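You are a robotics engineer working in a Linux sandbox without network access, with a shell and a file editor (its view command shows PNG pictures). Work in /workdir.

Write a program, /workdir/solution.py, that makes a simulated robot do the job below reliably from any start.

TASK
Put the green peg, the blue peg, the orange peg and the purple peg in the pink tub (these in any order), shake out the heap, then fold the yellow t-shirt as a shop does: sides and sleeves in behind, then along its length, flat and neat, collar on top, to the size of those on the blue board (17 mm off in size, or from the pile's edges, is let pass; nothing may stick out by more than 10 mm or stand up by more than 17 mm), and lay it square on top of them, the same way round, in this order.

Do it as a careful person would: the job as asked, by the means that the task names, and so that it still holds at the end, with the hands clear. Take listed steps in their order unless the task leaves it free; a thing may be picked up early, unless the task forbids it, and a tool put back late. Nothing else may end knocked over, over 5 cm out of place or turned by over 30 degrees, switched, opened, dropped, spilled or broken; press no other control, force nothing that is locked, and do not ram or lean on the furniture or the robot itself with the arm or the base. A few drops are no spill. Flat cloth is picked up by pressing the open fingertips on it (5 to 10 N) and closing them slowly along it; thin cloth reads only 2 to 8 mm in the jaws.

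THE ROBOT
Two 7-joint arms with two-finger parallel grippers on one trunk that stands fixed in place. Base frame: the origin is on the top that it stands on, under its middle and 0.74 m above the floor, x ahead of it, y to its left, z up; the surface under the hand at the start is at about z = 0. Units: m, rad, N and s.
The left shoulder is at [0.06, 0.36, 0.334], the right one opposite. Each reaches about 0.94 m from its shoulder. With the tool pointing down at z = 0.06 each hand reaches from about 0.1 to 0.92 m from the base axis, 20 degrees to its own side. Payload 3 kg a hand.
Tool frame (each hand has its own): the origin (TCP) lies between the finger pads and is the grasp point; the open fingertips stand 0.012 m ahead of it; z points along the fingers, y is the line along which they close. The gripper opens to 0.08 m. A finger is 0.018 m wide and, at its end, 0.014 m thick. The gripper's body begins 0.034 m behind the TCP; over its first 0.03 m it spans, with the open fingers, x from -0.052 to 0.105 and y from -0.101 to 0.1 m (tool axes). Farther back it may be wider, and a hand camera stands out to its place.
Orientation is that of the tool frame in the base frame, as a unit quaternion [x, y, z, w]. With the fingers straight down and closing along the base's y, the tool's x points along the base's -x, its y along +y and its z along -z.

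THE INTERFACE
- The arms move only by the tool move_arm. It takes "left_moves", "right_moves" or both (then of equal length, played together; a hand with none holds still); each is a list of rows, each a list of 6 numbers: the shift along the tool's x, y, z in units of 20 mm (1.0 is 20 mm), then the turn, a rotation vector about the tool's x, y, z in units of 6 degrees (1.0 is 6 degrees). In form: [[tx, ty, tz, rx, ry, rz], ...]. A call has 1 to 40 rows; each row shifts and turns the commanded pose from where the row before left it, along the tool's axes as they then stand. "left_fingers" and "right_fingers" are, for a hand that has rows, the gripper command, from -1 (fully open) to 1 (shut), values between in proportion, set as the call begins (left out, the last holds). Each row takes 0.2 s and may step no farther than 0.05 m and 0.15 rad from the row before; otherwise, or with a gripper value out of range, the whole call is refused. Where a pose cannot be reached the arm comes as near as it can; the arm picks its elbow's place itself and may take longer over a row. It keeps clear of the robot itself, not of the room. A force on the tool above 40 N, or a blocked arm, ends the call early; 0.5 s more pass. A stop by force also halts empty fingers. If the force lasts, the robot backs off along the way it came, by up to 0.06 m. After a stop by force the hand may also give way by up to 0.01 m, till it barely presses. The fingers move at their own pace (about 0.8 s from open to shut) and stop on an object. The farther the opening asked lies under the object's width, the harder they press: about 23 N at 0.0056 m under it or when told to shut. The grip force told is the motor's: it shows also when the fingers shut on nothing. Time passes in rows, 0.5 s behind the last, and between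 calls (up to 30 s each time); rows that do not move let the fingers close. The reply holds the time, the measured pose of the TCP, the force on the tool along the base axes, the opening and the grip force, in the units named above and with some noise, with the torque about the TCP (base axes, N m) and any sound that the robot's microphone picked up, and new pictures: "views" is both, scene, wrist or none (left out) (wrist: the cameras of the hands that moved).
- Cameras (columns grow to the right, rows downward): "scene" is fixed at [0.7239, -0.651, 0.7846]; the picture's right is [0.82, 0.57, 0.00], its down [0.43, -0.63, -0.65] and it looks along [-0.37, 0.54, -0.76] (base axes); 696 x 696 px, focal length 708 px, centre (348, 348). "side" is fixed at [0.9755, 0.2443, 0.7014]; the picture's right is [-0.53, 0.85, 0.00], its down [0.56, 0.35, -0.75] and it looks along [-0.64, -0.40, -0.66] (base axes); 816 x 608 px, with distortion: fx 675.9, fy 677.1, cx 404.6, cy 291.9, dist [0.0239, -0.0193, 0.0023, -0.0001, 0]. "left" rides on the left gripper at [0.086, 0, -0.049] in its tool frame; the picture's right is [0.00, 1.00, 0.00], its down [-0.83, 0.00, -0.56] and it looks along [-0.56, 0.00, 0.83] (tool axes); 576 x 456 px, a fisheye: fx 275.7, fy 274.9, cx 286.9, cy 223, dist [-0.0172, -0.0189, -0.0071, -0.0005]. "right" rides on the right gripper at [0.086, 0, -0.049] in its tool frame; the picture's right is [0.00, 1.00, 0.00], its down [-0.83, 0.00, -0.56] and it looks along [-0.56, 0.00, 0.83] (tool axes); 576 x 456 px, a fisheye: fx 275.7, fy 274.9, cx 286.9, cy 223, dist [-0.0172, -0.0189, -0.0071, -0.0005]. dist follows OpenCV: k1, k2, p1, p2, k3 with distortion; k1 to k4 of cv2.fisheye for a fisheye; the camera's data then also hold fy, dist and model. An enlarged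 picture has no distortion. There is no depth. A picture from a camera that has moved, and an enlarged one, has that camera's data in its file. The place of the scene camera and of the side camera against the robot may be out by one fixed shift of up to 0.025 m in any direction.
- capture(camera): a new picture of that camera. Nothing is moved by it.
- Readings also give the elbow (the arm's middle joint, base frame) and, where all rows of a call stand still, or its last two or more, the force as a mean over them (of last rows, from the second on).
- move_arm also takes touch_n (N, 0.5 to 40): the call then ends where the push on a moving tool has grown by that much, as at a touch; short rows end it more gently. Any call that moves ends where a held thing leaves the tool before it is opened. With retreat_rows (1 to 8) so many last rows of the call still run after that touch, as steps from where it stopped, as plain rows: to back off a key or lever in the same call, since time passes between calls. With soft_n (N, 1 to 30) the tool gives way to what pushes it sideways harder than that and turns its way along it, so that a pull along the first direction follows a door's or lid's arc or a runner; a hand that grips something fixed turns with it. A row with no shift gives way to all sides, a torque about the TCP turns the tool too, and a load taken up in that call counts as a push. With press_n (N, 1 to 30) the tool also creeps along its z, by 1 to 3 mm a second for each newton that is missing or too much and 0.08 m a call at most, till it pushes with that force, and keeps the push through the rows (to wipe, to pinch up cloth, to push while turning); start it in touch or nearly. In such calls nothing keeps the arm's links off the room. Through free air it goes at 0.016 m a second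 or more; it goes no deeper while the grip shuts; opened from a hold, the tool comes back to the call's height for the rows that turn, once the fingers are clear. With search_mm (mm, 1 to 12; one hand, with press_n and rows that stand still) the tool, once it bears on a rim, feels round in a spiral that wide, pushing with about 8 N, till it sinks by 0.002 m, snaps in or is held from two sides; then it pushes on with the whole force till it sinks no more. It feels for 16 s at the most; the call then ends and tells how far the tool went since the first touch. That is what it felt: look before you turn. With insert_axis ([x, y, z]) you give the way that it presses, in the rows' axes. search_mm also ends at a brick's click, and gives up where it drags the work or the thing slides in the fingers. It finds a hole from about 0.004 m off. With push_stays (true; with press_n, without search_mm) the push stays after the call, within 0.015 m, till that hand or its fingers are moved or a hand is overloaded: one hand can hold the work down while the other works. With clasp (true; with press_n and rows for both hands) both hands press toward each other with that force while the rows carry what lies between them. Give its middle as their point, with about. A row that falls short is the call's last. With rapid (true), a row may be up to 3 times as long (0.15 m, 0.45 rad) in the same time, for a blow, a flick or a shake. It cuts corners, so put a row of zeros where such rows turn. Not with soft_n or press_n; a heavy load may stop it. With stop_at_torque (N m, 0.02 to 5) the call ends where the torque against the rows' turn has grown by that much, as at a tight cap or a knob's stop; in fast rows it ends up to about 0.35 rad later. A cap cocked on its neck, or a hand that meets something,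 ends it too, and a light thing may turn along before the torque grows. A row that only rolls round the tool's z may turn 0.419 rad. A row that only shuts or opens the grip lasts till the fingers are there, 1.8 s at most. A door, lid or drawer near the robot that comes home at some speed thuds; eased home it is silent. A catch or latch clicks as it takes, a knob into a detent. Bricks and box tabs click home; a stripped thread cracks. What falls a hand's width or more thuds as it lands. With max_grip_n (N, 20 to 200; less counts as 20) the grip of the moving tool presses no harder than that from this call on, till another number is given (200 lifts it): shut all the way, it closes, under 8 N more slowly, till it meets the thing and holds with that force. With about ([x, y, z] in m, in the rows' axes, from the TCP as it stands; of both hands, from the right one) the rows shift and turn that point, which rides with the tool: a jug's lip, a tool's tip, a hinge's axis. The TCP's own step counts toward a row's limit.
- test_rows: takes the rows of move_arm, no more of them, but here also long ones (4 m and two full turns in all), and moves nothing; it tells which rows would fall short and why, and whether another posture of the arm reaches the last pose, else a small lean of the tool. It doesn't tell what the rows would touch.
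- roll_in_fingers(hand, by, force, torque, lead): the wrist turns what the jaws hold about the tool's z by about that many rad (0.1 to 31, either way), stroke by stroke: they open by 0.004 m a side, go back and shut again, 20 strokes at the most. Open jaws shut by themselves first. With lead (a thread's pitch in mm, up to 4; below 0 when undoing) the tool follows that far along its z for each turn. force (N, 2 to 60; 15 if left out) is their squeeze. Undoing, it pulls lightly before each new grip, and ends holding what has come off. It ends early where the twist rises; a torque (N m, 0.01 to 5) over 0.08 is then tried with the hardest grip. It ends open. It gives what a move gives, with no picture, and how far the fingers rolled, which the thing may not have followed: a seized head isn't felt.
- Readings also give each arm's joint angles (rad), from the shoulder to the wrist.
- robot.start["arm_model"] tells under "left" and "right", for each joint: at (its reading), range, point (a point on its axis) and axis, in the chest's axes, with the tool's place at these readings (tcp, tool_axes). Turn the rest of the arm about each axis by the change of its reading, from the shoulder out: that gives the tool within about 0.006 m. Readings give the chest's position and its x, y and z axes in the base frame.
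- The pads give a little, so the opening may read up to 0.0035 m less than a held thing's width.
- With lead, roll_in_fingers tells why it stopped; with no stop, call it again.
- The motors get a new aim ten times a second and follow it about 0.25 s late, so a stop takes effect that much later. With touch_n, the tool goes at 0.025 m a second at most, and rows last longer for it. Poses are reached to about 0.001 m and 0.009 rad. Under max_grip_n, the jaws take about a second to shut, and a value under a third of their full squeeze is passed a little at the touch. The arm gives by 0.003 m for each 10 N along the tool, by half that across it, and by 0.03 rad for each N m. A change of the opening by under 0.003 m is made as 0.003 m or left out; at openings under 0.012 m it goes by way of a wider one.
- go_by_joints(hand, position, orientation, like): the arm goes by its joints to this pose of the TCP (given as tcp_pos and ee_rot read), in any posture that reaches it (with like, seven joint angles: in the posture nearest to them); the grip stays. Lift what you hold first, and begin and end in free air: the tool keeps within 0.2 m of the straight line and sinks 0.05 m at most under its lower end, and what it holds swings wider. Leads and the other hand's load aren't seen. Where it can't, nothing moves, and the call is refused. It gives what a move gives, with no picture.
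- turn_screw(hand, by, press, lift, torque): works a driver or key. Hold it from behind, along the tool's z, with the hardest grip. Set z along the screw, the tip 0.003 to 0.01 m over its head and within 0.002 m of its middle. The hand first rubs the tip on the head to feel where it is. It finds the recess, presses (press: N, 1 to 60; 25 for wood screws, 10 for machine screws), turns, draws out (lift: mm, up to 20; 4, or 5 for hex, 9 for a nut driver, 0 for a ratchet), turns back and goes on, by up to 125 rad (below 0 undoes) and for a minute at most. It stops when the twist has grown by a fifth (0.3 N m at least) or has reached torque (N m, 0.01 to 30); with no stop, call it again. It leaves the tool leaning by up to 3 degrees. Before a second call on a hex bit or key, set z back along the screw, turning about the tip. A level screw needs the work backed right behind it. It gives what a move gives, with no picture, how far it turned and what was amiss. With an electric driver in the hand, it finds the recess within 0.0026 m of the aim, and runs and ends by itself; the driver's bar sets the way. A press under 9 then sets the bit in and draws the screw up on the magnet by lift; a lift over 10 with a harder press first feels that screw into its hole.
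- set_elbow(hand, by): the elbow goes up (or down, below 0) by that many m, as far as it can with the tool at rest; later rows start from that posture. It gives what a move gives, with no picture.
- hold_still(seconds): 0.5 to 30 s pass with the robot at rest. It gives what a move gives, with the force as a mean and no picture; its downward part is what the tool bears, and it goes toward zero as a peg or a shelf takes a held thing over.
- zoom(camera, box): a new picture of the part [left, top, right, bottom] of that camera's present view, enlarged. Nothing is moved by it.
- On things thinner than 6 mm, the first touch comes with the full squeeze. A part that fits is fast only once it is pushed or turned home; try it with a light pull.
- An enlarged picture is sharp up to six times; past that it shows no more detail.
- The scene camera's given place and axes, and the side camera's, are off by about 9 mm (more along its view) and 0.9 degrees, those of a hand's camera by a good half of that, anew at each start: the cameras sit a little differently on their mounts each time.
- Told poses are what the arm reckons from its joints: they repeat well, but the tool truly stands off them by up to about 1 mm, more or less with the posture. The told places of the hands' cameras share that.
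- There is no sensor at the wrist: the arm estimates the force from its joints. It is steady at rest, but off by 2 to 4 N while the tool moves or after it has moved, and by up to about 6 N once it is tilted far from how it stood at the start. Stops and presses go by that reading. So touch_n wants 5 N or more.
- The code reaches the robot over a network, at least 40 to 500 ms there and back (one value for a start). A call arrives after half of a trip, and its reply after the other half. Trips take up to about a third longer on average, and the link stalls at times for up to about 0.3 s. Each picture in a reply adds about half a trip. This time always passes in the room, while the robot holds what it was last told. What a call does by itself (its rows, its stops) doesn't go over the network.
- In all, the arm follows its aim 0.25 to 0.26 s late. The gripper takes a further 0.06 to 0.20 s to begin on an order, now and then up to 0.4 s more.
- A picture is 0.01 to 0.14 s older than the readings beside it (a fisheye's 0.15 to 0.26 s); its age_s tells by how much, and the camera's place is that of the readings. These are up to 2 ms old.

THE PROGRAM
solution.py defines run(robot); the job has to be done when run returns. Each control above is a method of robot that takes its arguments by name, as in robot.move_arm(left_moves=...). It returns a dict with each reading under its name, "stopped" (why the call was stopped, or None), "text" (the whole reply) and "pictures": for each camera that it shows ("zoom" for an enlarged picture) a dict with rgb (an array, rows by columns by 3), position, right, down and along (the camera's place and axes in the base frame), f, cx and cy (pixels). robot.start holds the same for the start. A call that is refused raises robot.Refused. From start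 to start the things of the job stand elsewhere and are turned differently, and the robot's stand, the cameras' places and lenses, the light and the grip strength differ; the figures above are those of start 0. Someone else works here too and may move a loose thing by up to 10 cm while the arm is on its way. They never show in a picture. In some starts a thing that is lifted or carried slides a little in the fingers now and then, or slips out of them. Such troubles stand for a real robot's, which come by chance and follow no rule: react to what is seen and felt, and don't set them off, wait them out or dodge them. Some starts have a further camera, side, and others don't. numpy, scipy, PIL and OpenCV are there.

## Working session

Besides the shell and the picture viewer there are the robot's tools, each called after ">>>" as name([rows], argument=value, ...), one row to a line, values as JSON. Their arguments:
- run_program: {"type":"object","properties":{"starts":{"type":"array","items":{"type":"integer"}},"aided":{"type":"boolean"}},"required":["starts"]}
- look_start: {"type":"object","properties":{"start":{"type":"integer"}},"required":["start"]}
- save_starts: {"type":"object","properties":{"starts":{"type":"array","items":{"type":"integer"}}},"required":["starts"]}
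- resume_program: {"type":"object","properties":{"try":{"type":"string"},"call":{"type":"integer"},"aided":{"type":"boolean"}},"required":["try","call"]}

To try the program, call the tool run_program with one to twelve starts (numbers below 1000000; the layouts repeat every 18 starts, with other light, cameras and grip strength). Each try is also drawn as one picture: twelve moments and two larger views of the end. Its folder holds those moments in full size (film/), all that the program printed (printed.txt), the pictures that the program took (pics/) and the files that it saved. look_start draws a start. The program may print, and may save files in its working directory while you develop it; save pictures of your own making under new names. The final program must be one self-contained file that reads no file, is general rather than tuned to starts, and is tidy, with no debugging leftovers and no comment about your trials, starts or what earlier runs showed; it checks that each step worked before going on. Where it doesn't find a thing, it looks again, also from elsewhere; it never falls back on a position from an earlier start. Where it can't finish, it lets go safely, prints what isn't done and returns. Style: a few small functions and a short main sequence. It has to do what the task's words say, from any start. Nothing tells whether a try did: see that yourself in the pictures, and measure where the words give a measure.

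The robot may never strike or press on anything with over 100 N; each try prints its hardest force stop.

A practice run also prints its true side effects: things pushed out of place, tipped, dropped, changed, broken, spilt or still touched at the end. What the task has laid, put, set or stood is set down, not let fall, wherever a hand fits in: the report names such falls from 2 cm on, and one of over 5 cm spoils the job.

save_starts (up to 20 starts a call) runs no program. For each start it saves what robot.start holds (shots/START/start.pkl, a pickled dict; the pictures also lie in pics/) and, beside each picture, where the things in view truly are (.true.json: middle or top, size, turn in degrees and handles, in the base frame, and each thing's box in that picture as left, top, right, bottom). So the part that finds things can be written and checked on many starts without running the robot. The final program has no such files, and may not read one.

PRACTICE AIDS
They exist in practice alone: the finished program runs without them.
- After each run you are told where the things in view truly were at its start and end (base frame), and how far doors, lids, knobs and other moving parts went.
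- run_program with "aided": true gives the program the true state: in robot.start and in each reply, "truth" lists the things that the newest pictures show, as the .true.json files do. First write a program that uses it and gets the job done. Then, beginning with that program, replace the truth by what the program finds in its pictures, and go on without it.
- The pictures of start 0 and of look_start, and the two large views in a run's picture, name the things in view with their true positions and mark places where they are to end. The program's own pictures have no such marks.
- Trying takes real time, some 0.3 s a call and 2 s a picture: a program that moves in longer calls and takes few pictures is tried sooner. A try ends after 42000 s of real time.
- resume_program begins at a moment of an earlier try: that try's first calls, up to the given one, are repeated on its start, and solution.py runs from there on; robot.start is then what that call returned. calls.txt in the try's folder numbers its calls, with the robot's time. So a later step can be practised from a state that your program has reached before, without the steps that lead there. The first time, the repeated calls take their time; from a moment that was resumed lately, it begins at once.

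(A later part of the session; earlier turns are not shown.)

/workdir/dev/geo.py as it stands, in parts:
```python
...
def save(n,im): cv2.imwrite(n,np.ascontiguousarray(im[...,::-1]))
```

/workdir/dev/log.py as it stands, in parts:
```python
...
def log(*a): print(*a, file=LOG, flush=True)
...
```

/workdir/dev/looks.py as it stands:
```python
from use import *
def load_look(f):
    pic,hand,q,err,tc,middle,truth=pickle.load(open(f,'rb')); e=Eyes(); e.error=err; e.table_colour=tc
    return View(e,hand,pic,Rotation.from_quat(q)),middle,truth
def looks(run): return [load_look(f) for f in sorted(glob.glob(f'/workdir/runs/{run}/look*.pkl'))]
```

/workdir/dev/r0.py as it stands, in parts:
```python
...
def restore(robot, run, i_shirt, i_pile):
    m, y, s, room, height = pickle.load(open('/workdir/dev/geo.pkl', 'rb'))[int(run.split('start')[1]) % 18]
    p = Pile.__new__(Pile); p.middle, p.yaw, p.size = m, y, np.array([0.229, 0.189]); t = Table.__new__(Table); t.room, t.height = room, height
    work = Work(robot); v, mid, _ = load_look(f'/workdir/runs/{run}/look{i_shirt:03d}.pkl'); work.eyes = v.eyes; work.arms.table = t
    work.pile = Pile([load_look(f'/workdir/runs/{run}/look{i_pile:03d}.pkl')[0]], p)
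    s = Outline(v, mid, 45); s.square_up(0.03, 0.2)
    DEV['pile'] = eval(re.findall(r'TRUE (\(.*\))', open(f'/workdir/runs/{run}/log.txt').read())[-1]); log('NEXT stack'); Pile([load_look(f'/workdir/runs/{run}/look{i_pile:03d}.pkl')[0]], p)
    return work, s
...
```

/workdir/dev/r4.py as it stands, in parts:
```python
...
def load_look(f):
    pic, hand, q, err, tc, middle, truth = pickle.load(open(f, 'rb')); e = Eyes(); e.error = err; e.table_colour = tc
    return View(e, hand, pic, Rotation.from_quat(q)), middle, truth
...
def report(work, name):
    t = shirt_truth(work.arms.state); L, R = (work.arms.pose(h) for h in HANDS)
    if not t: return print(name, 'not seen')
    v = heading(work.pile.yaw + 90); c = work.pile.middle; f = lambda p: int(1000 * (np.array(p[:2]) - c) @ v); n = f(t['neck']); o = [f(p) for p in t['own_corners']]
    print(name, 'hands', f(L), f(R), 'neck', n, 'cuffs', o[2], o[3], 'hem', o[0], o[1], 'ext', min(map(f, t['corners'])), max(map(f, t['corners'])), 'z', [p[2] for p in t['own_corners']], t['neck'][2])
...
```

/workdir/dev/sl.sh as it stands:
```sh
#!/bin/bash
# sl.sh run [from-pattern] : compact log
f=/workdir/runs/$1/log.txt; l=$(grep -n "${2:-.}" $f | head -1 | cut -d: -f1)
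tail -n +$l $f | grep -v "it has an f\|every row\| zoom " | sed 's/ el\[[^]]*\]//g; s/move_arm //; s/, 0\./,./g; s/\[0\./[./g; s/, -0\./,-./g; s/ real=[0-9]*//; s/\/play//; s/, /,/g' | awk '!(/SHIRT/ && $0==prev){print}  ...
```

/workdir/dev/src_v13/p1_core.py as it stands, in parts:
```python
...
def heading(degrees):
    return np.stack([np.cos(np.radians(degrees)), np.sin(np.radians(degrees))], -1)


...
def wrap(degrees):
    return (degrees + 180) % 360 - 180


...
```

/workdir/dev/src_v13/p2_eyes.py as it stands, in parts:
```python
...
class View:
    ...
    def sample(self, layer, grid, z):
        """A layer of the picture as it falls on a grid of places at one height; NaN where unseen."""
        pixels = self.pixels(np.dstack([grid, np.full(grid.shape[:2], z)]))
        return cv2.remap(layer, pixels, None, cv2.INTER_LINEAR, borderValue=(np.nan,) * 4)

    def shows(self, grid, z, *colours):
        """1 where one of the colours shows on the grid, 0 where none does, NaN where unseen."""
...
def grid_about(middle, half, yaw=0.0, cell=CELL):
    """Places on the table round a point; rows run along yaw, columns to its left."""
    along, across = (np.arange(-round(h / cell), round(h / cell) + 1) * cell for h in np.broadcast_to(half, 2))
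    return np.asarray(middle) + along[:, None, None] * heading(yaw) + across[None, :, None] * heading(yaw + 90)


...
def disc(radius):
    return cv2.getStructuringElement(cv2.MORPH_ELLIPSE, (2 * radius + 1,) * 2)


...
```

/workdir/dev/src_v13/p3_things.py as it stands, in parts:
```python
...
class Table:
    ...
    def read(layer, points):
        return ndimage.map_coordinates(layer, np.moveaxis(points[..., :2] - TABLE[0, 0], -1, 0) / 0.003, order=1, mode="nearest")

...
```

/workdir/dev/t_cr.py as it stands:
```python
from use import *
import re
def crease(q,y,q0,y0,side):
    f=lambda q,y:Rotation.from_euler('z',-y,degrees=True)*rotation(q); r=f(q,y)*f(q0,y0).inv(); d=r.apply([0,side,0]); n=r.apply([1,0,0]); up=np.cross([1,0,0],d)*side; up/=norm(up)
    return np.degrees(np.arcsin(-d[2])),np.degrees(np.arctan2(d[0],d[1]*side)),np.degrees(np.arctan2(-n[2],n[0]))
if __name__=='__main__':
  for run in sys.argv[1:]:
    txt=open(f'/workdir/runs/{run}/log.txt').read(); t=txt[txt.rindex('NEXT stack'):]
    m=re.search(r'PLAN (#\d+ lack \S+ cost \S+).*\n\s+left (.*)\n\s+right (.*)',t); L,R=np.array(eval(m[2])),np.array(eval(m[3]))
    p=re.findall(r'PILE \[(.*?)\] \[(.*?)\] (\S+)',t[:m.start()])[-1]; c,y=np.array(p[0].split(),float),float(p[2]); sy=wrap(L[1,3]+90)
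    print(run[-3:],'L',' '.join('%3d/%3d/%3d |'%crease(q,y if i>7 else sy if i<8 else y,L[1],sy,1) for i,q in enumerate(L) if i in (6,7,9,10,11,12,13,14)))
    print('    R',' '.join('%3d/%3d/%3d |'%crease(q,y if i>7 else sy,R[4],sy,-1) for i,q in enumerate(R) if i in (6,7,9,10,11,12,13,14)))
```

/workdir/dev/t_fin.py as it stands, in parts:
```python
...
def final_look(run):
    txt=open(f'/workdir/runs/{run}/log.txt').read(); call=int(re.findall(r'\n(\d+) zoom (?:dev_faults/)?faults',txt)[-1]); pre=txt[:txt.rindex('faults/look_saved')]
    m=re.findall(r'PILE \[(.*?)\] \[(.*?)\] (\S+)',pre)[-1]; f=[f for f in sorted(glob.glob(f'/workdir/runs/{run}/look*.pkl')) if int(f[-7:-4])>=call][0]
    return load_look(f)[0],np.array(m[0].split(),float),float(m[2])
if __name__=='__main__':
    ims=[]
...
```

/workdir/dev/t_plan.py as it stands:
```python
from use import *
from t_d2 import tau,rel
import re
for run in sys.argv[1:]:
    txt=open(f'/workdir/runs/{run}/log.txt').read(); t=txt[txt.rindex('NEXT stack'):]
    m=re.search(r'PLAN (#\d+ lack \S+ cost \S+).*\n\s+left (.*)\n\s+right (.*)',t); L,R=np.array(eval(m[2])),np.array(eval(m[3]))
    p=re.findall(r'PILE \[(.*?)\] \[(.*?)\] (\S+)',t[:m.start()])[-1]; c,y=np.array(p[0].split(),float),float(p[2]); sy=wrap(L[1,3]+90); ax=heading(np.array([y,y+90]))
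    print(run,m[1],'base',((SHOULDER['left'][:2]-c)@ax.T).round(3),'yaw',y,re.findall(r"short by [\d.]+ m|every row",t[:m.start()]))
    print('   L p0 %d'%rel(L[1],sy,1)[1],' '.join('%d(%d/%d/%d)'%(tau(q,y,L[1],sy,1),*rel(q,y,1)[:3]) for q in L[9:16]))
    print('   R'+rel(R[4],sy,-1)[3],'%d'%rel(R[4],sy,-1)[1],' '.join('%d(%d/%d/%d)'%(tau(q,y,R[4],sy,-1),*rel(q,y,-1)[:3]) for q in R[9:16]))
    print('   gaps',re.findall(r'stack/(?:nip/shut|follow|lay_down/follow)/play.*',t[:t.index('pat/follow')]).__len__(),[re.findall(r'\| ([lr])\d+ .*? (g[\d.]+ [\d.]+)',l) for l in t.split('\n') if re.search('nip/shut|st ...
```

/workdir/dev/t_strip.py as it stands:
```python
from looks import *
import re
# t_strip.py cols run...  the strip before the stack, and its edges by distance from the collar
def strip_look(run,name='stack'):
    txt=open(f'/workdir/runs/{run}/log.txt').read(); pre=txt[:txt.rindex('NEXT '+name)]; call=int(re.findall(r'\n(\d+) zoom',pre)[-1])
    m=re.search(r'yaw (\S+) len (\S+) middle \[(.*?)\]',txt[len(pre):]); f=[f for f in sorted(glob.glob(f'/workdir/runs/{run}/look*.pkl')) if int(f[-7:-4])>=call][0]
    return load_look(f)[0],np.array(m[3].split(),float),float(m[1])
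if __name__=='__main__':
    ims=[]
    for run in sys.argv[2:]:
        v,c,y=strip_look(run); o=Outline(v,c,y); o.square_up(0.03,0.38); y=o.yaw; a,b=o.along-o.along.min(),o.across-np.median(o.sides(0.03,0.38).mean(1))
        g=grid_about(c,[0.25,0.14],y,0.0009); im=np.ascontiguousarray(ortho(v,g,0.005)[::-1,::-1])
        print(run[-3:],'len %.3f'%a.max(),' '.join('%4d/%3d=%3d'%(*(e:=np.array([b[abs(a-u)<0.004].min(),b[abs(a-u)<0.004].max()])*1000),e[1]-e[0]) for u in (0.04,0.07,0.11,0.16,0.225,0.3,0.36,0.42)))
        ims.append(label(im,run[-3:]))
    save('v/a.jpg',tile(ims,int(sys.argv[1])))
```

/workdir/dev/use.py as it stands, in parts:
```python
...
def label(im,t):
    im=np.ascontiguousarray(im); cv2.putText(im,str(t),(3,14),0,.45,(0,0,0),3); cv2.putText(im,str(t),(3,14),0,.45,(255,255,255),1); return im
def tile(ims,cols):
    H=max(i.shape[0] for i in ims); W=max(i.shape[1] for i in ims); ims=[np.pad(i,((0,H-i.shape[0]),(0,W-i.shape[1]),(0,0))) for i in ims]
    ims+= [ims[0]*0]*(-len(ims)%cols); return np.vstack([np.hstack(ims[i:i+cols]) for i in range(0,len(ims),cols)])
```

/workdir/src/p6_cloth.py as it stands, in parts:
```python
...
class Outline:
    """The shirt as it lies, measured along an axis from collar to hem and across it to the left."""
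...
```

View /workdir/dev/v/a.jpg

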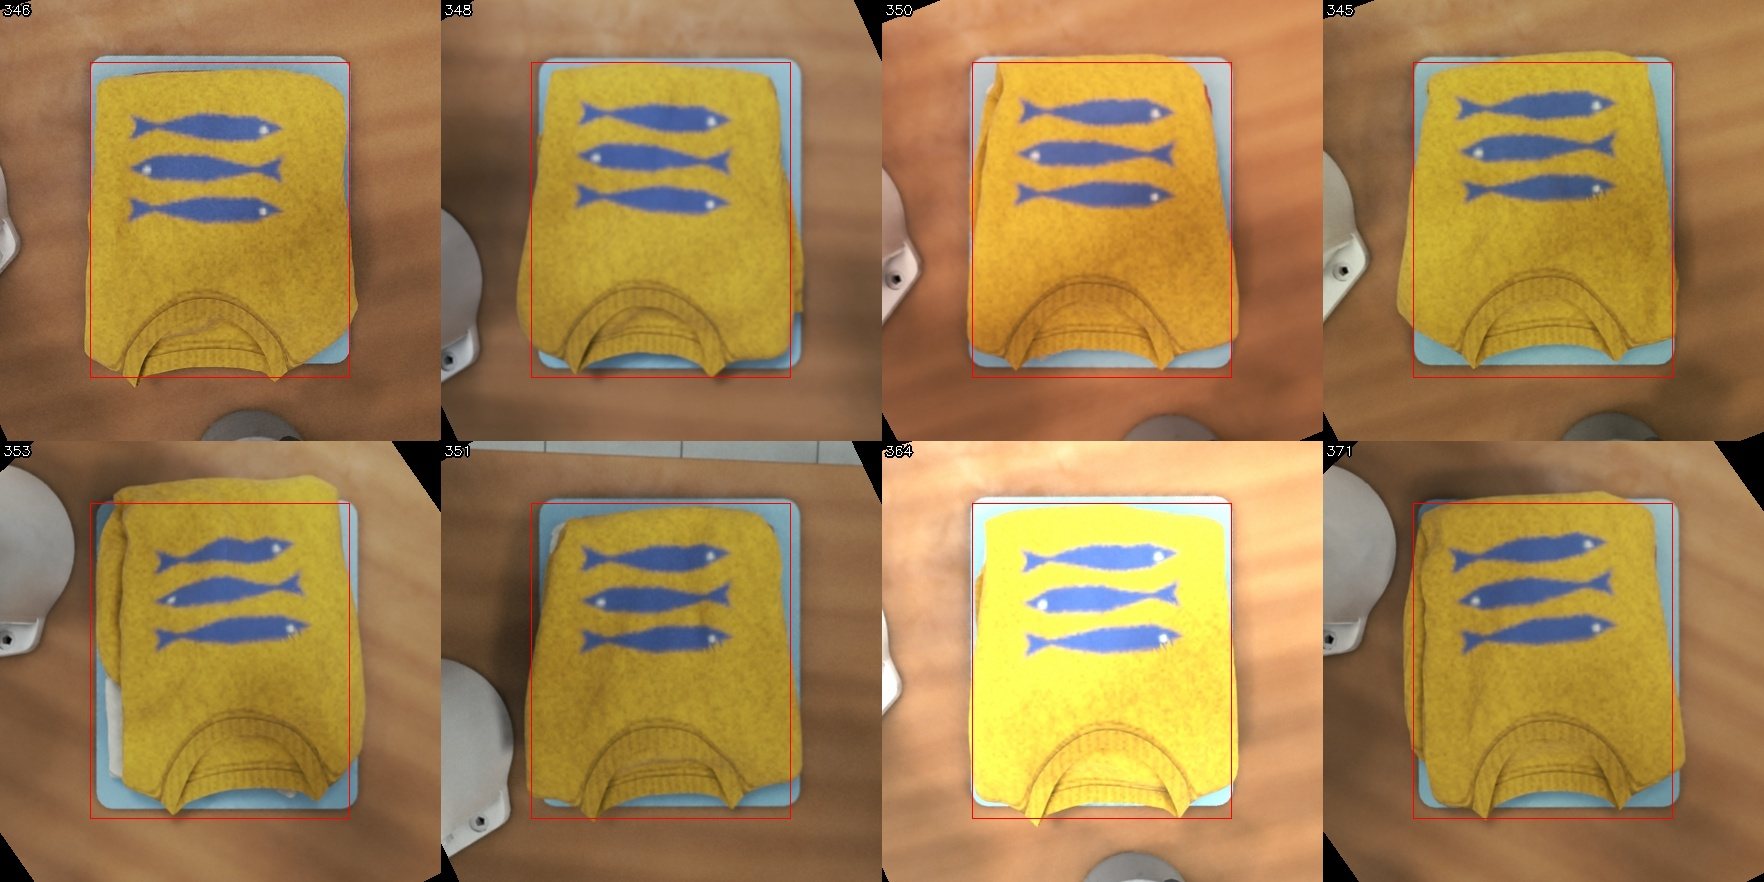

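```bash
cd /workdir/dev; export OMP_NUM_THREADS=1; R=$(ls ../runs | grep 034_); G=$(echo 034_start{346,348,350,345,353,351,364,371}); python3 t_fold.py $R | cut -c1-4,105-; python3 t_cr.py $G; python3 t_plan.py $G | grep -v "^   [LR]" | cut -c1-330; cat > t_x.py <<'E'
from t_fin import *
# parallax-free edges and stereo heights from the two extra looks
def extras(run):
    txt=open(f'/workdir/runs/{run}/log.txt').read(); calls=list(map(int,re.findall(r'\n(\d+) zoom dev_faults/extra',txt))); F=sorted(glob.glob(f'/workdir/runs/{run}/look*.pkl'))
    return [load_look([f for f in F if int(f[-7:-4])>=c][0]) for c in calls],txt
def hmap(A,B,c,y):
    g=grid_about(c,0.15,y,0.001); Z=np.arange(0.04,0.105,0.001); S=[]
    hp=lambda v:(lambda a:cv2.GaussianBlur(a,(0,0),1.5)-cv2.GaussianBlur(a,(0,0),8))(v.grey.astype('f4')); a,b=hp(A),hp(B); bl=lambda x:cv2.GaussianBlur(x,(0,0),5)
    for z in Z:
        p,q=np.nan_to_num(A.sample(a,g,z)),np.nan_to_num(B.sample(b,g,z)); S.append(bl(p*q)/np.sqrt(bl(p*p)*bl(q*q)+1e-12))
    S=np.array(S); return ndimage.median_filter(Z[S.argmax(0)],7),S.max(0)
if __name__=='__main__':
  for run in sys.argv[1:]:
    v,c,y=final_look(run); X,txt=extras(run); ax=heading(np.array([y,y+90])); t=X[0][2]
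    T=re.findall(r'TRUE (\(.*\))',txt); tc,ty=eval(T[-1]) if T else (c,y+90)
    def ext(view,z):
        o=Outline(view,c,y,z); return np.percentile(o.across-ax[1]@c,[0.02,99.98])*1000
    top=[re.search(r"'top_z': ([\d.]+)",l)[1] for l in txt[txt.rindex('NEXT stack'):].split('\n') if 'SHIRT' in l]
    print(run[-3:],'one look',ext(v,0.066).round(),'over edges R %.0f (%.0f) L %.0f (%.0f)'%(ext(X[1][0],0.064)[0],ext(X[1][0],0.074)[0],ext(X[0][0],0.064)[1],ext(X[0][0],0.074)[1]),X[0][0].hand[0],X[1][0].hand[0],
      'true pile',((np.array(tc[:2])-c)@ax.T*1000).round(),'dyaw %.1f'%wrap(2*(ty-90-y)/2),'top',top[0],top[-4:-3],top[-1],'corners',((np.array(t['corners'])[:,:2]-c)@ax.T*1000).round().astype(int).tolist(),'hem',((np.array(t['own_corners'])[:2,:2]-c)@ax.T*1000).round().astype(int).tolist())
E
python3 t_x.py $G
```

```text
345 m 172 mid 166  fish  87  -79 collar  93  -81
346 m 164 mid 174  fish  85  -93 collar  86  -98
348 m 172 mid 170  fish  82  -88 collar  80  -94
350 m 164 mid 164  fish  79  -85 collar  84  -88
351 m 172 mid 170  fish  79  -91 collar  82  -94
353 m 172 mid 146  fish  50 -100 collar  76 -106
363 m 172 mid 164  fish  81  -83 collar  81  -89
364 m 180 mid 174  fish  87  -87 collar  91  -93
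366 m 172 mid 162  fish  75  -87 collar  83  -89
368 m 166 mid 166  fish  73  -91 collar  85  -89
369 m 170 mid 166  fish  84  -82 collar  86  -80
371 m 170 mid 170  fish  74  -96 collar  80  -94
avg m 171 mid 166  fish  78  -89 collar  84  -91
346 L  32/  0/  0 |  30/-11/ 14 |  26/-17/ 29 |  24/-12/ 27 |  20/ -8/ 27 |  17/-14/ 27 |  16/-15/ 25 |  17/-20/ 26 |
    R  35/  0/  0 |  35/  0/  0 |  36/ -3/  0 |  36/ -3/  0 |  36/ -3/  0 |  29/  1/  6 |  24/  3/ 11 |  22/  4/ 16 |
348 L  30/  0/  0 |  29/-11/ 14 |  23/-12/ 27 |  23/-11/ 27 |  21/-18/ 34 |  19/-15/ 26 |  17/-16/ 26 |  17/-21/ 27 |
    R  35/  0/  0 |  35/  0/  0 |  35/ -3/  0 |  35/ -3/  0 |  35/ -3/  0 |  29/  1/  6 |  25/  3/ 11 |  22/  4/ 16 |
350 L  30/  0/  0 |  28/-10/ 14 |  25/-15/ 26 |  21/ -8/ 26 |  19/ -8/ 30 |  16/-16/ 31 |  17/-15/ 26 |  19/-17/ 27 |
    R  35/  0/  0 |  35/  0/  0 |  36/ -3/  0 |  36/ -3/  0 |  36/ -3/  0 |  31/  0/  5 |  28/  3/  9 |  26/  3/ 14 |
345 L  29/  0/  0 |  28/-10/ 14 |  25/-15/ 27 |  22/ -5/ 24 |  18/ -4/ 28 |  14/-14/ 29 |  17/-15/ 25 |  17/-21/ 27 |
    R  49/  1/  0 |  49/  1/  0 |  49/ -1/  0 |  49/ -1/  0 |  50/ -1/  0 |  47/ -1/  3 |  41/  0/  9 |  37/  0/ 14 |
353 L  31/  0/  0 |  27/ 10/-14 |  23/ 24/-30 |  23/ 24/-30 |  22/ 25/-33 |  18/ 16/-19 |  11/ 17/-18 |  -8/-45/ 46 |
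    R  36/  0/  0 |  36/  0/  0 |  35/ -3/  0 |  35/ -3/  0 |  37/ -4/  0 |  34/  0/  3 |  54/ -6/  0 |  39/-16/ -2 |
351 L  30/  0/  0 |  29/-11/ 14 |  22/ -2/ 38 |  22/ -2/ 39 |  20/-19/ 39 |  18/-14/ 25 |  17/-14/ 25 |  17/-20/ 26 |
    R  35/  0/  0 |  35/  0/  0 |  35/ -3/  0 |  35/ -3/  0 |  35/ -3/  0 |  29/  1/  6 |  25/  3/ 11 |  23/  3/ 15 |
364 L  32/  0/  0 |  28/-10/ 14 |  24/-16/ 29 |  22/-12/ 28 |  19/-10/ 28 |  17/-12/ 26 |  19/-16/ 26 |  18/-23/ 28 |
    R  35/  0/  0 |  35/  0/  0 |  35/ -3/  0 |  35/ -3/  0 |  35/ -3/  0 |  31/  0/  5 |  26/  2/ 10 |  24/  1/ 14 |
371 L  28/  0/  0 |  27/ 10/-14 |  23/ 23/-29 |  23/ 23/-29 |  23/ 24/-30 |  13/ 17/-17 |   6/ 12/-13 |  -9/-42/ 35 |
    R  50/  0/  0 |  50/  0/  0 |  50/ -3/  0 |  50/ -3/  0 |  50/ -3/  0 |  48/  3/  3 |  54/ -2/  1 |  37/-13/  2 |
034_start346 #1 lack 0.000 cost 16 base [0.014 0.252] yaw 30.1 ['every row']
   gaps 7 [[('l', 'g0.0059 17.1')], [('l', 'g0.0059 17.5'), ('r', 'g0.0554 0.0')], [('r', 'g0.0062 5.7')], [('r', 'g0.0062 5.8')], [('l', 'g0.0055 17.0'), ('r', 'g0.0047 26.7')], [('l', 'g0.0055 16.8'), ('r', 'g0.0047 26.9')], [('l', 'g0.0195 0.1'), ('r', 'g0.0207 0.0')]]
034_start348 #1 lack 0.001 cost 22 base [-0.053  0.231] yaw 46.5 ['every row']
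   gaps 6 [[('l', 'g0.007 17.9')], [('l', 'g0.0066 15.8'), ('r', 'g0.055 0.1')], [('r', 'g0.0082 14.3')], [('l', 'g0.0062 15.2'), ('r', 'g0.007 11.9')], [('l', 'g0.0062 16.0'), ('r', 'g0.007 11.5')], [('l', 'g0.0202 0.0'), ('r', 'g0.02 0.0')]]
034_start350 #1 lack 0.001 cost 31 base [-0.009  0.235] yaw 25.8 ['every row']
   gaps 6 [[('l', 'g0.0072 26.2')], [('l', 'g0.007 25.0'), ('r', 'g0.0546 0.1')], [('r', 'g0.0045 24.0')], [('l', 'g0.0069 24.4'), ('r', 'g0.004 21.6')], [('l', 'g0.0067 24.4'), ('r', 'g0.0039 22.2')], [('l', 'g0.0198 0.0'), ('r', 'g0.0199 0.2')]]
034_start345 #1 lack 0.003 cost 68 base [0.    0.232] yaw 27.3 ['every row']
   gaps 6 [[('l', 'g0.0061 19.3')], [('l', 'g0.0061 18.5'), ('r', 'g0.055 0.1')], [('r', 'g0.0061 19.1')], [('l', 'g0.0058 18.5'), ('r', 'g0.0058 17.9')], [('l', 'g0.0058 18.3'), ('r', 'g0.0058 17.4')], [('l', 'g0.0198 0.1'), ('r', 'g0.0198 0.0')]]
034_start353 #1 lack 0.002 cost 64 base [0.093 0.201] yaw 69.6 ['every row']
   gaps 6 [[('l', 'g0.0081 26.3')], [('l', 'g0.0078 25.2'), ('r', 'g0.0546 0.1')], [('r', 'g0.0057 22.4')], [('l', 'g0.0078 24.8'), ('r', 'g0.0057 22.1')], [('l', 'g0.0072 23.0'), ('r', 'g0.0054 21.1')], [('l', 'g0.0204 0.0'), ('r', 'g0.0195 0.0')]]
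034_start351 #1 lack 0.001 cost 37 base [-0.072  0.206] yaw 47.3 ['every row']
   gaps 6 [[('l', 'g0.0061 24.0')], [('l', 'g0.0058 23.7'), ('r', 'g0.0547 0.0')], [('r', 'g0.0048 30.4')], [('l', 'g0.0054 22.7'), ('r', 'g0.0048 30.0')], [('l', 'g0.0054 23.0'), ('r', 'g0.0044 29.3')], [('l', 'g0.0197 0.0'), ('r', 'g0.0194 0.1')]]
034_start364 #1 lack 0.002 cost 37 base [0.014 0.254] yaw 29.7 ['every row']
   gaps 6 [[('l', 'g0.0057 24.2')], [('l', 'g0.0055 24.1'), ('r', 'g0.0555 0.1')], [('r', 'g0.0068 24.4')], [('l', 'g0.0055 23.9'), ('r', 'g0.0068 24.2')], [('l', 'g0.0053 23.9'), ('r', 'g0.0068 23.8')], [('l', 'g0.0203 0.0'), ('r', 'g0.0198 0.1')]]
034_start371 #1 lack 0.003 cost 83 base [0.091 0.2  ] yaw 69.4 ['every row']
   gaps 6 [[('l', 'g0.0056 28.8')], [('l', 'g0.0055 29.0'), ('r', 'g0.0549 0.1')], [('r', 'g0.0061 24.2')], [('l', 'g0.0053 27.9'), ('r', 'g0.0059 24.1')], [('l', 'g0.0049 26.3'), ('r', 'g0.0059 24.0')], [('l', 'g0.02 0.1'), ('r', 'g0.0198 0.0')]]
346 one look [-98.  98.] over edges R -96 (-96) L 98 (98) r r true pile [0. 1.] dyaw 0.9 top 0.028 ['0.083'] 0.083 corners [[100, 88], [-102, 100], [-81, -94], [90, -89]] hem [[-81, -48], [-81, 19]]
348 one look [-102.  104.] over edges R -104 (-104) L 104 (104) r l true pile [2. 2.] dyaw 1.5 top 0.027 ['0.086'] 0.086 corners [[98, -75], [105, 77], [-90, 99], [-95, -91]] hem [[-76, -59], [-79, 34]]
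350 one look [-98.  98.] over edges R -98 (-96) L 94 (94) r r true pile [-0. -1.] dyaw 1.2 top 0.026 ['0.082'] 0.082 corners [[113, 72], [-94, 87], [-86, -102], [114, -63]] hem [[-77, -49], [-69, 25]]
345 one look [-98. 104.] over edges R -98 (-98) L 108 (108) r r true pile [2. 0.] dyaw 1.7 top 0.028 ['0.086'] 0.086 corners [[102, 86], [-73, 111], [-81, -94], [113, -74]] hem [[-78, -52], [-61, 27]]
353 one look [-104.   90.] over edges R -110 (-110) L 90 (90) r r true pile [-1.  2.] dyaw 1.4 top 0.04 ['0.087'] 0.087 corners [[124, -86], [117, 80], [-93, 73], [-72, -108]] hem [[-40, -39], [-27, 25]]
351 one look [-102.   98.] over edges R -100 (-102) L 96 (96) r l true pile [1. 2.] dyaw 1.7 top 0.027 ['0.082'] 0.082 corners [[104, -70], [100, 75], [-97, 100], [-82, -101]] hem [[-80, -74], [-72, 24]]
364 one look [-98.  96.] over edges R -98 (-98) L 94 (94) r r true pile [2. 3.] dyaw 1.3 top 0.028 ['0.08'] 0.08 corners [[100, 84], [-97, 92], [-86, -99], [99, -85]] hem [[-86, -42], [-78, 26]]
371 one look [-102.  100.] over edges R -104 (-106) L 102 (100) r r true pile [-2.  1.] dyaw 1.6 top 0.027 ['0.081'] 0.081 corners [[110, -77], [104, 89], [-103, 78], [-83, -102]] hem [[-53, -18], [-81, 51]]
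```

```bash
cd /workdir/dev; export OMP_NUM_THREADS=1; cat > t_h.py <<'E'
from t_x import *
ims=[]
for run in sys.argv[1:]:
    v,c,y=final_look(run); X,txt=extras(run)
    A,B=(X[0][0],X[1][0]) if X[0][0].hand==X[1][0].hand else (X[0][0] if X[0][0].hand==v.hand else X[1][0],v)
    H,Q=hmap(A,B,c,y); Y=cv2.erode((v.shows(grid_about(c,0.15,y,0.001),0.068,'yellow','blue')==1).astype('u1'),disc(4))>0; ok=Y&(Q>0.35)
    im=cv2.applyColorMap((np.clip((H-0.05)/0.04,0,1)*255).astype('u1'),cv2.COLORMAP_JET)[...,::-1].copy(); im[~ok]=60
    im=cv2.resize(np.ascontiguousarray(im[::-1,::-1]),(360,360),interpolation=cv2.INTER_NEAREST); cv2.rectangle(im,(int(180-94.5*1.2),int(180-114.5*1.2)),(int(180+94.5*1.2),int(180+114.5*1.2)),(255,255,255),1)
    ims.append(label(im,f"{run[-3:]} top {X[0][2].get('top_z')}")); print(run[-3:],'pct 5/50/90/99',np.percentile(H[ok],[5,50,90,99]).round(3),'top',X[0][2].get('top_z'))
save('v/b.jpg',tile(ims,4))
E
python3 t_h.py 034_start{346,348,350,345,353,351,364,371}; bash sl.sh 034_start353 | grep -n "" | sed -n '/NEXT fold_first/,$p' | grep -v "left \[\[\|right \[\[\|SHIRT" | cut -c1-210 | head -48
```

```text
346 pct 5/50/90/99 [0.043 0.074 0.082 0.103] top 0.083
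348 pct 5/50/90/99 [0.054 0.077 0.088 0.104] top 0.086
350 pct 5/50/90/99 [0.043 0.077 0.085 0.104] top 0.082
345 pct 5/50/90/99 [0.049 0.073 0.084 0.104] top 0.086
353 pct 5/50/90/99 [0.05  0.075 0.09  0.104] top 0.087
351 pct 5/50/90/99 [0.054 0.074 0.083 0.104] top 0.082
364 pct 5/50/90/99 [0.052 0.076 0.084 0.101] top 0.08
371 pct 5/50/90/99 [0.054 0.075 0.084 0.101] top 0.081
119:   NEXT fold_first_side yaw 50.0 len 0.450 middle [ 0.414 -0.068] front True Site(hem=array([.563,.108]),yaw=50,middle=array([ 0.42158673,-.06052978]))
120:83 ready/go/travel t=231.1  | l20 [.4928,.1332,.1012] [-130,0,0] F[.3,-.5,-.2] g0.0498 0.2 | r20 [.2331,-.1653,.1003] [50,17,0] F[2.3,.6,.2] g0.0501 0.0
121:84 test_rows plan_logged/approach/ready/shortfall t=None 
122:   PLAN #1 lack 0.000 cost 1 cpu 0.0
125:85 pinch/nip/follow t=233.0  | l6 [.4907,.1335,.0148] [-130,0,0] F[-1.0,.2,7.3] g0.0498 0.0 | r6 [.2324,-.1651,.0162] [50,12,0] F[1.3,.8,5.6] g0.0501 0.0
126:86 pinch/nip/shut t=236.4  | l3 [.4911,.133,.0148] [-130,0,0] F[-1.7,.0,7.7] g0.0036 22.2 | r3 [.2328,-.1652,.0163] [50,12,0] F[.2,2.6,4.6] g0.0042 22.8
127:87 fold_first_side/lay_down/follow t=240.0  | l14 [.4783,.1427,.024] [-130,0,25] F[-0.5,-.1,1.0] g0.0036 21.9 | r14 [.2212,-.1569,.0249] [51,10,-22] F[.2,-1.1,-1.2] g0.0042 23.0
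128:88 fold_first_side/lay_down/follow t=243.0  | l12 [.4437,.1709,.1193] [-130,0,0] F[.1,.4,-.5] g0.0156 0.0 | r12 [.187,-.1275,.1202] [49,14,-5] F[1.5,2.5,-.6] g0.0162 0.0
129:89 look/go/travel t=247.4  | l19 [.3007,.6614,.3172] [0,0,0] F[-0.2,.6,-2.3] g0.0156 0.0 | r19 [.4845,-.0088,.4224] [39,22,0] F[2.4,.5,.2] g0.0162 0.0
131:   NEXT fold_second_side yaw 50.2 len 0.446 middle [ 0.431 -0.081] front True Site(hem=array([.563,.108]),yaw=50,middle=array([ 0.42158673,-.06052978]))
132:91 ready/go/travel t=253.4  | l21 [.5963,.0485,.0988] [-131,0,0] F[.2,-.6,-.3] g0.0498 0.1 | r21 [.3475,-.2475,.099] [49,3,1] F[1.1,-.8,-.5] g0.0501 0.0
133:92 test_rows plan_logged/approach/ready/shortfall t=None 
134:   PLAN #1 lack 0.000 cost 2 cpu 0.0
137:93 pinch/nip/follow t=255.4  | l6 [.5964,.0496,.0152] [-131,0,0] F[-1.3,.5,6.3] g0.0495 0.1 | r6 [.3463,-.2482,.0152] [50,2,0] F[.2,.1,3.7] g0.0501 0.1
138:94 pinch/nip/shut t=258.7  | l3 [.5966,.0493,.0152] [-130,0,0] F[-1.2,.4,6.6] g0.0036 22.9 | r3 [.3464,-.2477,.0152] [50,2,0] F[1.5,-.1,3.8] g0.0036 22.0
139:95 fold_second_side/lay_down/follow t=263.0  | l14 [.5954,.049,.023] [-126,-3,-20] F[.2,-.1,.3] g0.0036 22.1 | r14 [.346,-.248,.0242] [49,3,22] F[2.4,1.8,.7] g0.0036 21.6
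140:96 fold_second_side/lay_down/follow t=266.6  | l11 [.6307,.0196,.1203] [-129,-1,5] F[-0.1,.4,-.4] g0.0156 0.1 | r11 [.3803,-.2771,.1205] [50,0,0] F[.3,-1.5,.5] g0.0156 0.2
141:97 look/go/travel t=271.6  | l22 [.3006,.66,.3206] [0,0,0] F[-0.1,-1.5,-.8] g0.0156 0.1 | r22 [.5046,-.0261,.4211] [37,22,0] F[1.1,.3,-1.0] g0.0156 0.0
143:99 go_by_joints see_shirt/look_saved/look/untwist t=276.0  right [.38,-.5799,.3201] [-0.503,-.48,-.094,2.585,-.051,1.035,-.82]
144:   NEXT stack yaw 48.1 len 0.453 middle [ 0.407 -0.061] front True Site(hem=array([.563,.108]),yaw=50,middle=array([ 0.42158673,-.06052978]))
145:100 look/go/travel t=281.2  | l23 [.3006,.6601,.3206] [0,0,0] F[-0.2,-.4,.0] g0.0156 0.0 | r23 [.3034,.2264,.3421] [15,22,0] F[1.7,1.4,1.8] g0.0156 0.0
146:102 go_by_joints see_pile/look_saved/look/untwist t=284.7  right [.3803,-.5802,.32] [-0.492,-.478,-.106,2.585,-.051,1.033,-.826]
147:   PILE [.2157 0.2033] [.228 0.188] 69.7 TRUE ([.214,.203,.039],161.0)
148:103 ready/go/travel t=296.1  | l24 [.3834,-.0398,.0997] [-40,34,0] F[.0,.0,-1.1] g0.0546 0.2 | r24 [.5552,-.1936,.158] [138,-32,0] F[2.1,1.3,.9] g0.0546 0.1
149:104 set_elbow plan_logged/approach/ready/raise_elbows t=297.6 
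150:       ['left hand out of reach,approached as far as the arm can: row 1']
151:105 test_rows plan_logged/approach/ready/shortfall t=None 
152:   PLAN #1 lack 0.001 cost 54 cpu 5.6
155:106 stack/nip/follow t=299.5  | l6 [.3792,-.0413,.0187] [-41,41,0] F[-3.3,.7,8.5] g0.0546 0.0
156:107 stack/nip/shut t=303.1  | l3 [.3804,-.0421,.0187] [-42,41,0] F[-0.5,-.8,9.9] g0.0063 22.5
158:108 fold_shirt/stack/follow t=305.8  | l10 [.3775,-.0405,.0215] [-41,-17,0] F[-0.5,.7,6.2] g0.006 21.9 | r10 [.4561,-.1082,.1003] [139,-28,0] F[1.4,1.2,.8] g0.0546 0.0
160:109 stack/nip/follow t=307.8  | r6 [.4627,-.1085,.0267] [138,-17,-1] F[-2.4,-2.0,26.6] g0.0546 0.0
161:110 fold_shirt/let_go/follow t=310.3  | l3 [.3775,-.0408,.0223] [-41,-17,0] F[.4,.3,.5] g0.0351 0.2
162:111 let_go/rise/follow t=311.7  | l4 [.3761,-.0368,.1222] [-41,-18,0] F[-2.2,7.2,-7.3] g0.0351 0.0
163:       ['left hand out of reach,approached as far as the arm can: row 4 (row 4: the arm would meet the other arm; short by 0.022 m and 0.0 rad)','the right forearm leant on something,up to 10 N']
164:112 let_go/rise/follow t=312.7  | l2 [.3522,-.0075,.1523] [-41,-17,0] F[.2,-.2,.4] g0.0351 0.1
165:       ['the right forearm leant on something,up to 15 N']
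166:113 let_go/rise/follow t=314.1  | r4 [.4666,-.1149,.1388] [139,-22,0] F[2.0,1.2,.1] g0.0546 0.1
167:114 look/go/travel t=318.9  | l21 [.2983,.661,.3182] [0,0,0] F[1.2,-.1,.1] g0.0351 0.1 | r21 [.5046,-.0262,.4224] [37,22,0] F[1.4,.9,-.2] g0.0546 0.1
169:   NEXT stack yaw 53.8 len 0.425 middle [ 0.407 -0.056] front True Site(hem=array([.563,.108]),yaw=50,middle=array([ 0.42158673,-.06052978]))
170:116 look/go/travel t=322.0  | l11 [.3001,.6598,.3194] [0,0,0] F[.0,-1.1,-.6] g0.0351 0.1 | r11 [.3041,.2263,.343] [15,22,0] F[1.9,1.7,.6] g0.0546 0.2
171:   PILE [.2159 0.2031] [.228 0.188] 69.6 TRUE ([.214,.203,.039],161.0)
172:118 ready/go/travel t=336.2  | l28 [.4008,-.0338,.1009] [-42,35,0] F[-1.5,-.7,-1.4] g0.0552 0.1 | r28 [.5596,-.1787,.1606] [138,-48,0] F[1.8,1.0,3.0] g0.0546 0.1
173:119 test_rows plan_logged/approach/ready/shortfall t=None 
174:   PLAN #1 lack 0.002 cost 64 cpu 7.3
177:120 stack/nip/follow t=338.1  | l6 [.403,-.0341,.0185] [-43,39,0] F[-1.7,1.8,6.5] g0.0552 0.1
178:121 stack/nip/shut t=341.3  | l3 [.4038,-.0348,.0189] [-43,39,0] F[.6,-.9,6.4] g0.0081 26.3
180:122 fold_shirt/stack/follow t=344.2  | l10 [.4004,-.0327,.0222] [-43,-21,0] F[-0.3,.7,9.6] g0.0078 25.2 | r10 [.4644,-.0897,.1003] [137,-33,0] F[1.7,1.6,1.7] g0.0546 0.1
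```

View /workdir/dev/v/b.jpg

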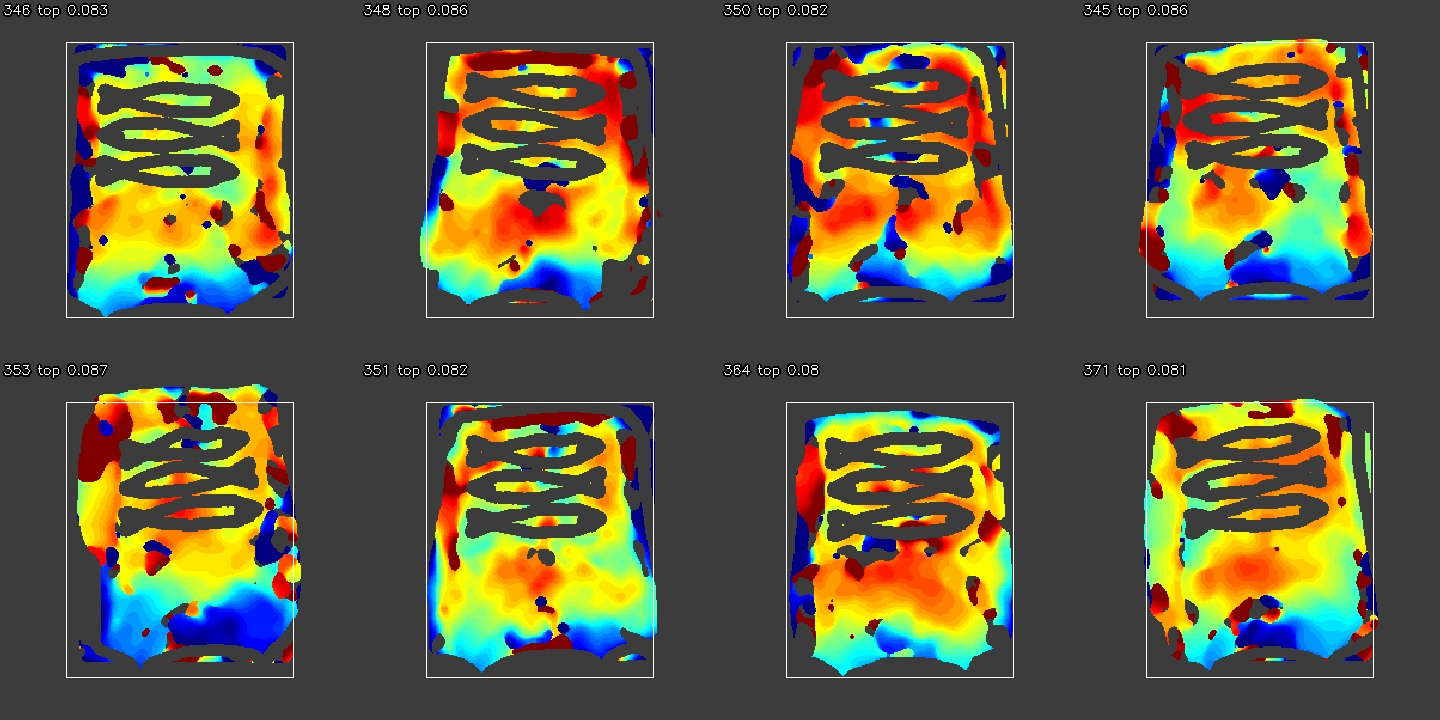

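```bash
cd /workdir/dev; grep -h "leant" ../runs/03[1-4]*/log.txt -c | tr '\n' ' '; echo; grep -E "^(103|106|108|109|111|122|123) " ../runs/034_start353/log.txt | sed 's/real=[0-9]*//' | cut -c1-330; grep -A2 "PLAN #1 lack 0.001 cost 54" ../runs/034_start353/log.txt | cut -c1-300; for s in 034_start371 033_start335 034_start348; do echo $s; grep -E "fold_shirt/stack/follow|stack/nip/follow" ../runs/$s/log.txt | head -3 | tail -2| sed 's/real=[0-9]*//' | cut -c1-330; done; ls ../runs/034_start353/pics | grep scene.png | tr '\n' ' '
```

```text
0 0 0 0 0 0 0 0 0 0 0 0 0 0 0 0 0 0 0 0 0 0 0 0 2 0 0 0 0 0 0 
103 move_arm ready/go/travel/play t=296.1   | l24 [0.3834, -0.0398, 0.0997] [-40, 34, 0] F[0.0, 0.0, -1.1] g0.0546 0.2 el[0.1, 0.8, 0.9, 1.8, -0.4, 1.4, 0.5] | r24 [0.5552, -0.1936, 0.158] [138, -32, 0] F[2.1, 1.3, 0.9] g0.0546 0.1 el[0.2, 0.4, 0.0, 2.0, 0.5, 1.2, -2.5]
106 move_arm stack/nip/follow/play t=299.5   | l6 [0.3792, -0.0413, 0.0187] [-41, 41, 0] F[-3.3, 0.7, 8.5] g0.0546 0.0 el[0.6, 0.9, 0.3, 1.7, -0.2, 1.4, 0.3]
108 move_arm fold_shirt/stack/follow/play t=305.8   | l10 [0.3775, -0.0405, 0.0215] [-41, -17, 0] F[-0.5, 0.7, 6.2] g0.006 21.9 el[1.0, 0.5, -0.2, 2.4, -0.6, -0.1, 0.8] | r10 [0.4561, -0.1082, 0.1003] [139, -28, 0] F[1.4, 1.2, 0.8] g0.0546 0.0 el[0.3, 0.3, 0.1, 2.3, 0.6, 0.8, -2.4]
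109 move_arm stack/nip/follow/play t=307.8   | r6 [0.4627, -0.1085, 0.0267] [138, -17, -1] F[-2.4, -2.0, 26.6] g0.0546 0.0 el[0.4, 0.5, 0.1, 2.4, 0.5, 0.5, -2.4]
111 move_arm let_go/rise/follow/play t=311.7   | l4 [0.3761, -0.0368, 0.1222] [-41, -18, 0] F[-2.2, 7.2, -7.3] g0.0351 0.0 el[0.8, 0.2, 0.0, 2.5, -0.5, 0.1, 0.6]
122 move_arm fold_shirt/stack/follow/play t=344.2   | l10 [0.4004, -0.0327, 0.0222] [-43, -21, 0] F[-0.3, 0.7, 9.6] g0.0078 25.2 el[1.0, 0.6, -0.2, 2.5, -0.1, -0.3, 0.3] | r10 [0.4644, -0.0897, 0.1003] [137, -33, 0] F[1.7, 1.6, 1.7] g0.0546 0.1 el[0.2, 0.4, 0.3, 2.3, 0.6, 0.9, -2.4]
123 move_arm stack/nip/follow/play t=346.1   | r6 [0.4651, -0.0899, 0.0184] [137, -23, 0] F[2.5, 0.2, 10.6] g0.0546 0.0 el[0.3, 0.5, 0.2, 2.3, 0.5, 0.6, -2.4]
   PLAN #1 lack 0.001 cost 54 cpu 5.6
       left [[0.379, -0.041, 0.1, -41, 35, 0], [0.379, -0.041, 0.012, -41, 41, 0], [0.379, -0.041, 0.022, -41, -13, 0], [0.379, -0.041, 0.022, -41, -17, 0], [0.379, -0.041, 0.022, -41, -22, 0], [0.379, -0.041, 0.06, -41, -13, 0], [0.379, -0.041, 0.2, -41, 9, 0], [0.368, -0.025, 0.308, -41, 10, -15],
       right [[0.555, -0.193, 0.16, 139, -33, 0], [0.555, -0.193, 0.16, 139, -47, 1], [0.555, -0.193, 0.16, 139, -34, 0], [0.457, -0.108, 0.1, 139, -28, 0], [0.457, -0.108, 0.012, 139, -22, 0], [0.457, -0.108, 0.06, 139, -33, 0], [0.457, -0.108, 0.2, 139, -60, 0], [0.465, -0.115, 0.303, 139, -60, 0]
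034_start371
100 move_arm fold_shirt/stack/follow/play t=267.0   | l10 [0.3817, -0.0417, 0.0201] [-42, -20, 0] F[-0.3, 1.6, 5.1] g0.0055 29.0 el[1.3, 0.6, -0.5, 2.3, -1.1, -0.3, 1.3] | r10 [0.446, -0.1005, 0.099] [138, -33, 0] F[2.6, -0.8, -0.3] g0.0549 0.1 el[0.6, 0.3, -0.1, 2.3, 0.8, 0.9, -2.6]
101 move_arm stack/nip/follow/play t=268.9   | r6 [0.4474, -0.0994, 0.0191] [138, -24, 0] F[-2.3, -2.7, 12.1] g0.055 0.3 el[0.6, 0.5, -0.1, 2.3, 0.8, 0.6, -2.6]
033_start335
104 move_arm fold_shirt/stack/follow/play t=297.7   | l10 [0.3761, -0.032, 0.0206] [-40, -14, 0] F[-2.7, 4.0, 4.2] g0.0055 23.5 el[1.0, 0.5, -0.1, 2.4, -0.5, -0.1, 0.6] | r10 [0.4581, -0.0999, 0.1002] [140, -30, 0] F[0.7, -2.2, -0.3] g0.0554 0.0 el[0.5, 0.3, -0.1, 2.3, 0.7, 0.9, -2.5]
105 move_arm stack/nip/follow/play t=299.8   | r6 [0.4591, -0.0989, 0.016] [141, -24, 0] F[-1.6, -1.6, 3.4] g0.0554 0.1 el[0.6, 0.5, -0.1, 2.3, 0.7, 0.6, -2.6]
034_start348
104 move_arm fold_shirt/stack/follow/play t=303.9   | l10 [0.3536, -0.0073, 0.0208] [-40, -15, 0] F[-2.1, 1.0, 6.1] g0.0066 15.8 el[1.1, 0.5, -0.3, 2.5, -0.6, -0.2, 0.8] | r10 [0.4337, -0.0748, 0.0997] [140, -28, 0] F[-0.6, -1.0, -0.2] g0.055 0.1 el[0.4, 0.3, 0.2, 2.4, 0.6, 0.8, -2.4]
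105 move_arm stack/nip/follow/play t=306.2   | r6 [0.4339, -0.0755, 0.0192] [139, -24, 0] F[-1.9, -0.8, 10.4] g0.0554 0.4 el[0.4, 0.5, 0.2, 2.3, 0.6, 0.5, -2.4]
000_scene.png 137_scene.png 138_scene.png 152_scene.png 153_scene.png 155_scene.png 156_scene.png 157_scene.png 158_scene.png 
```

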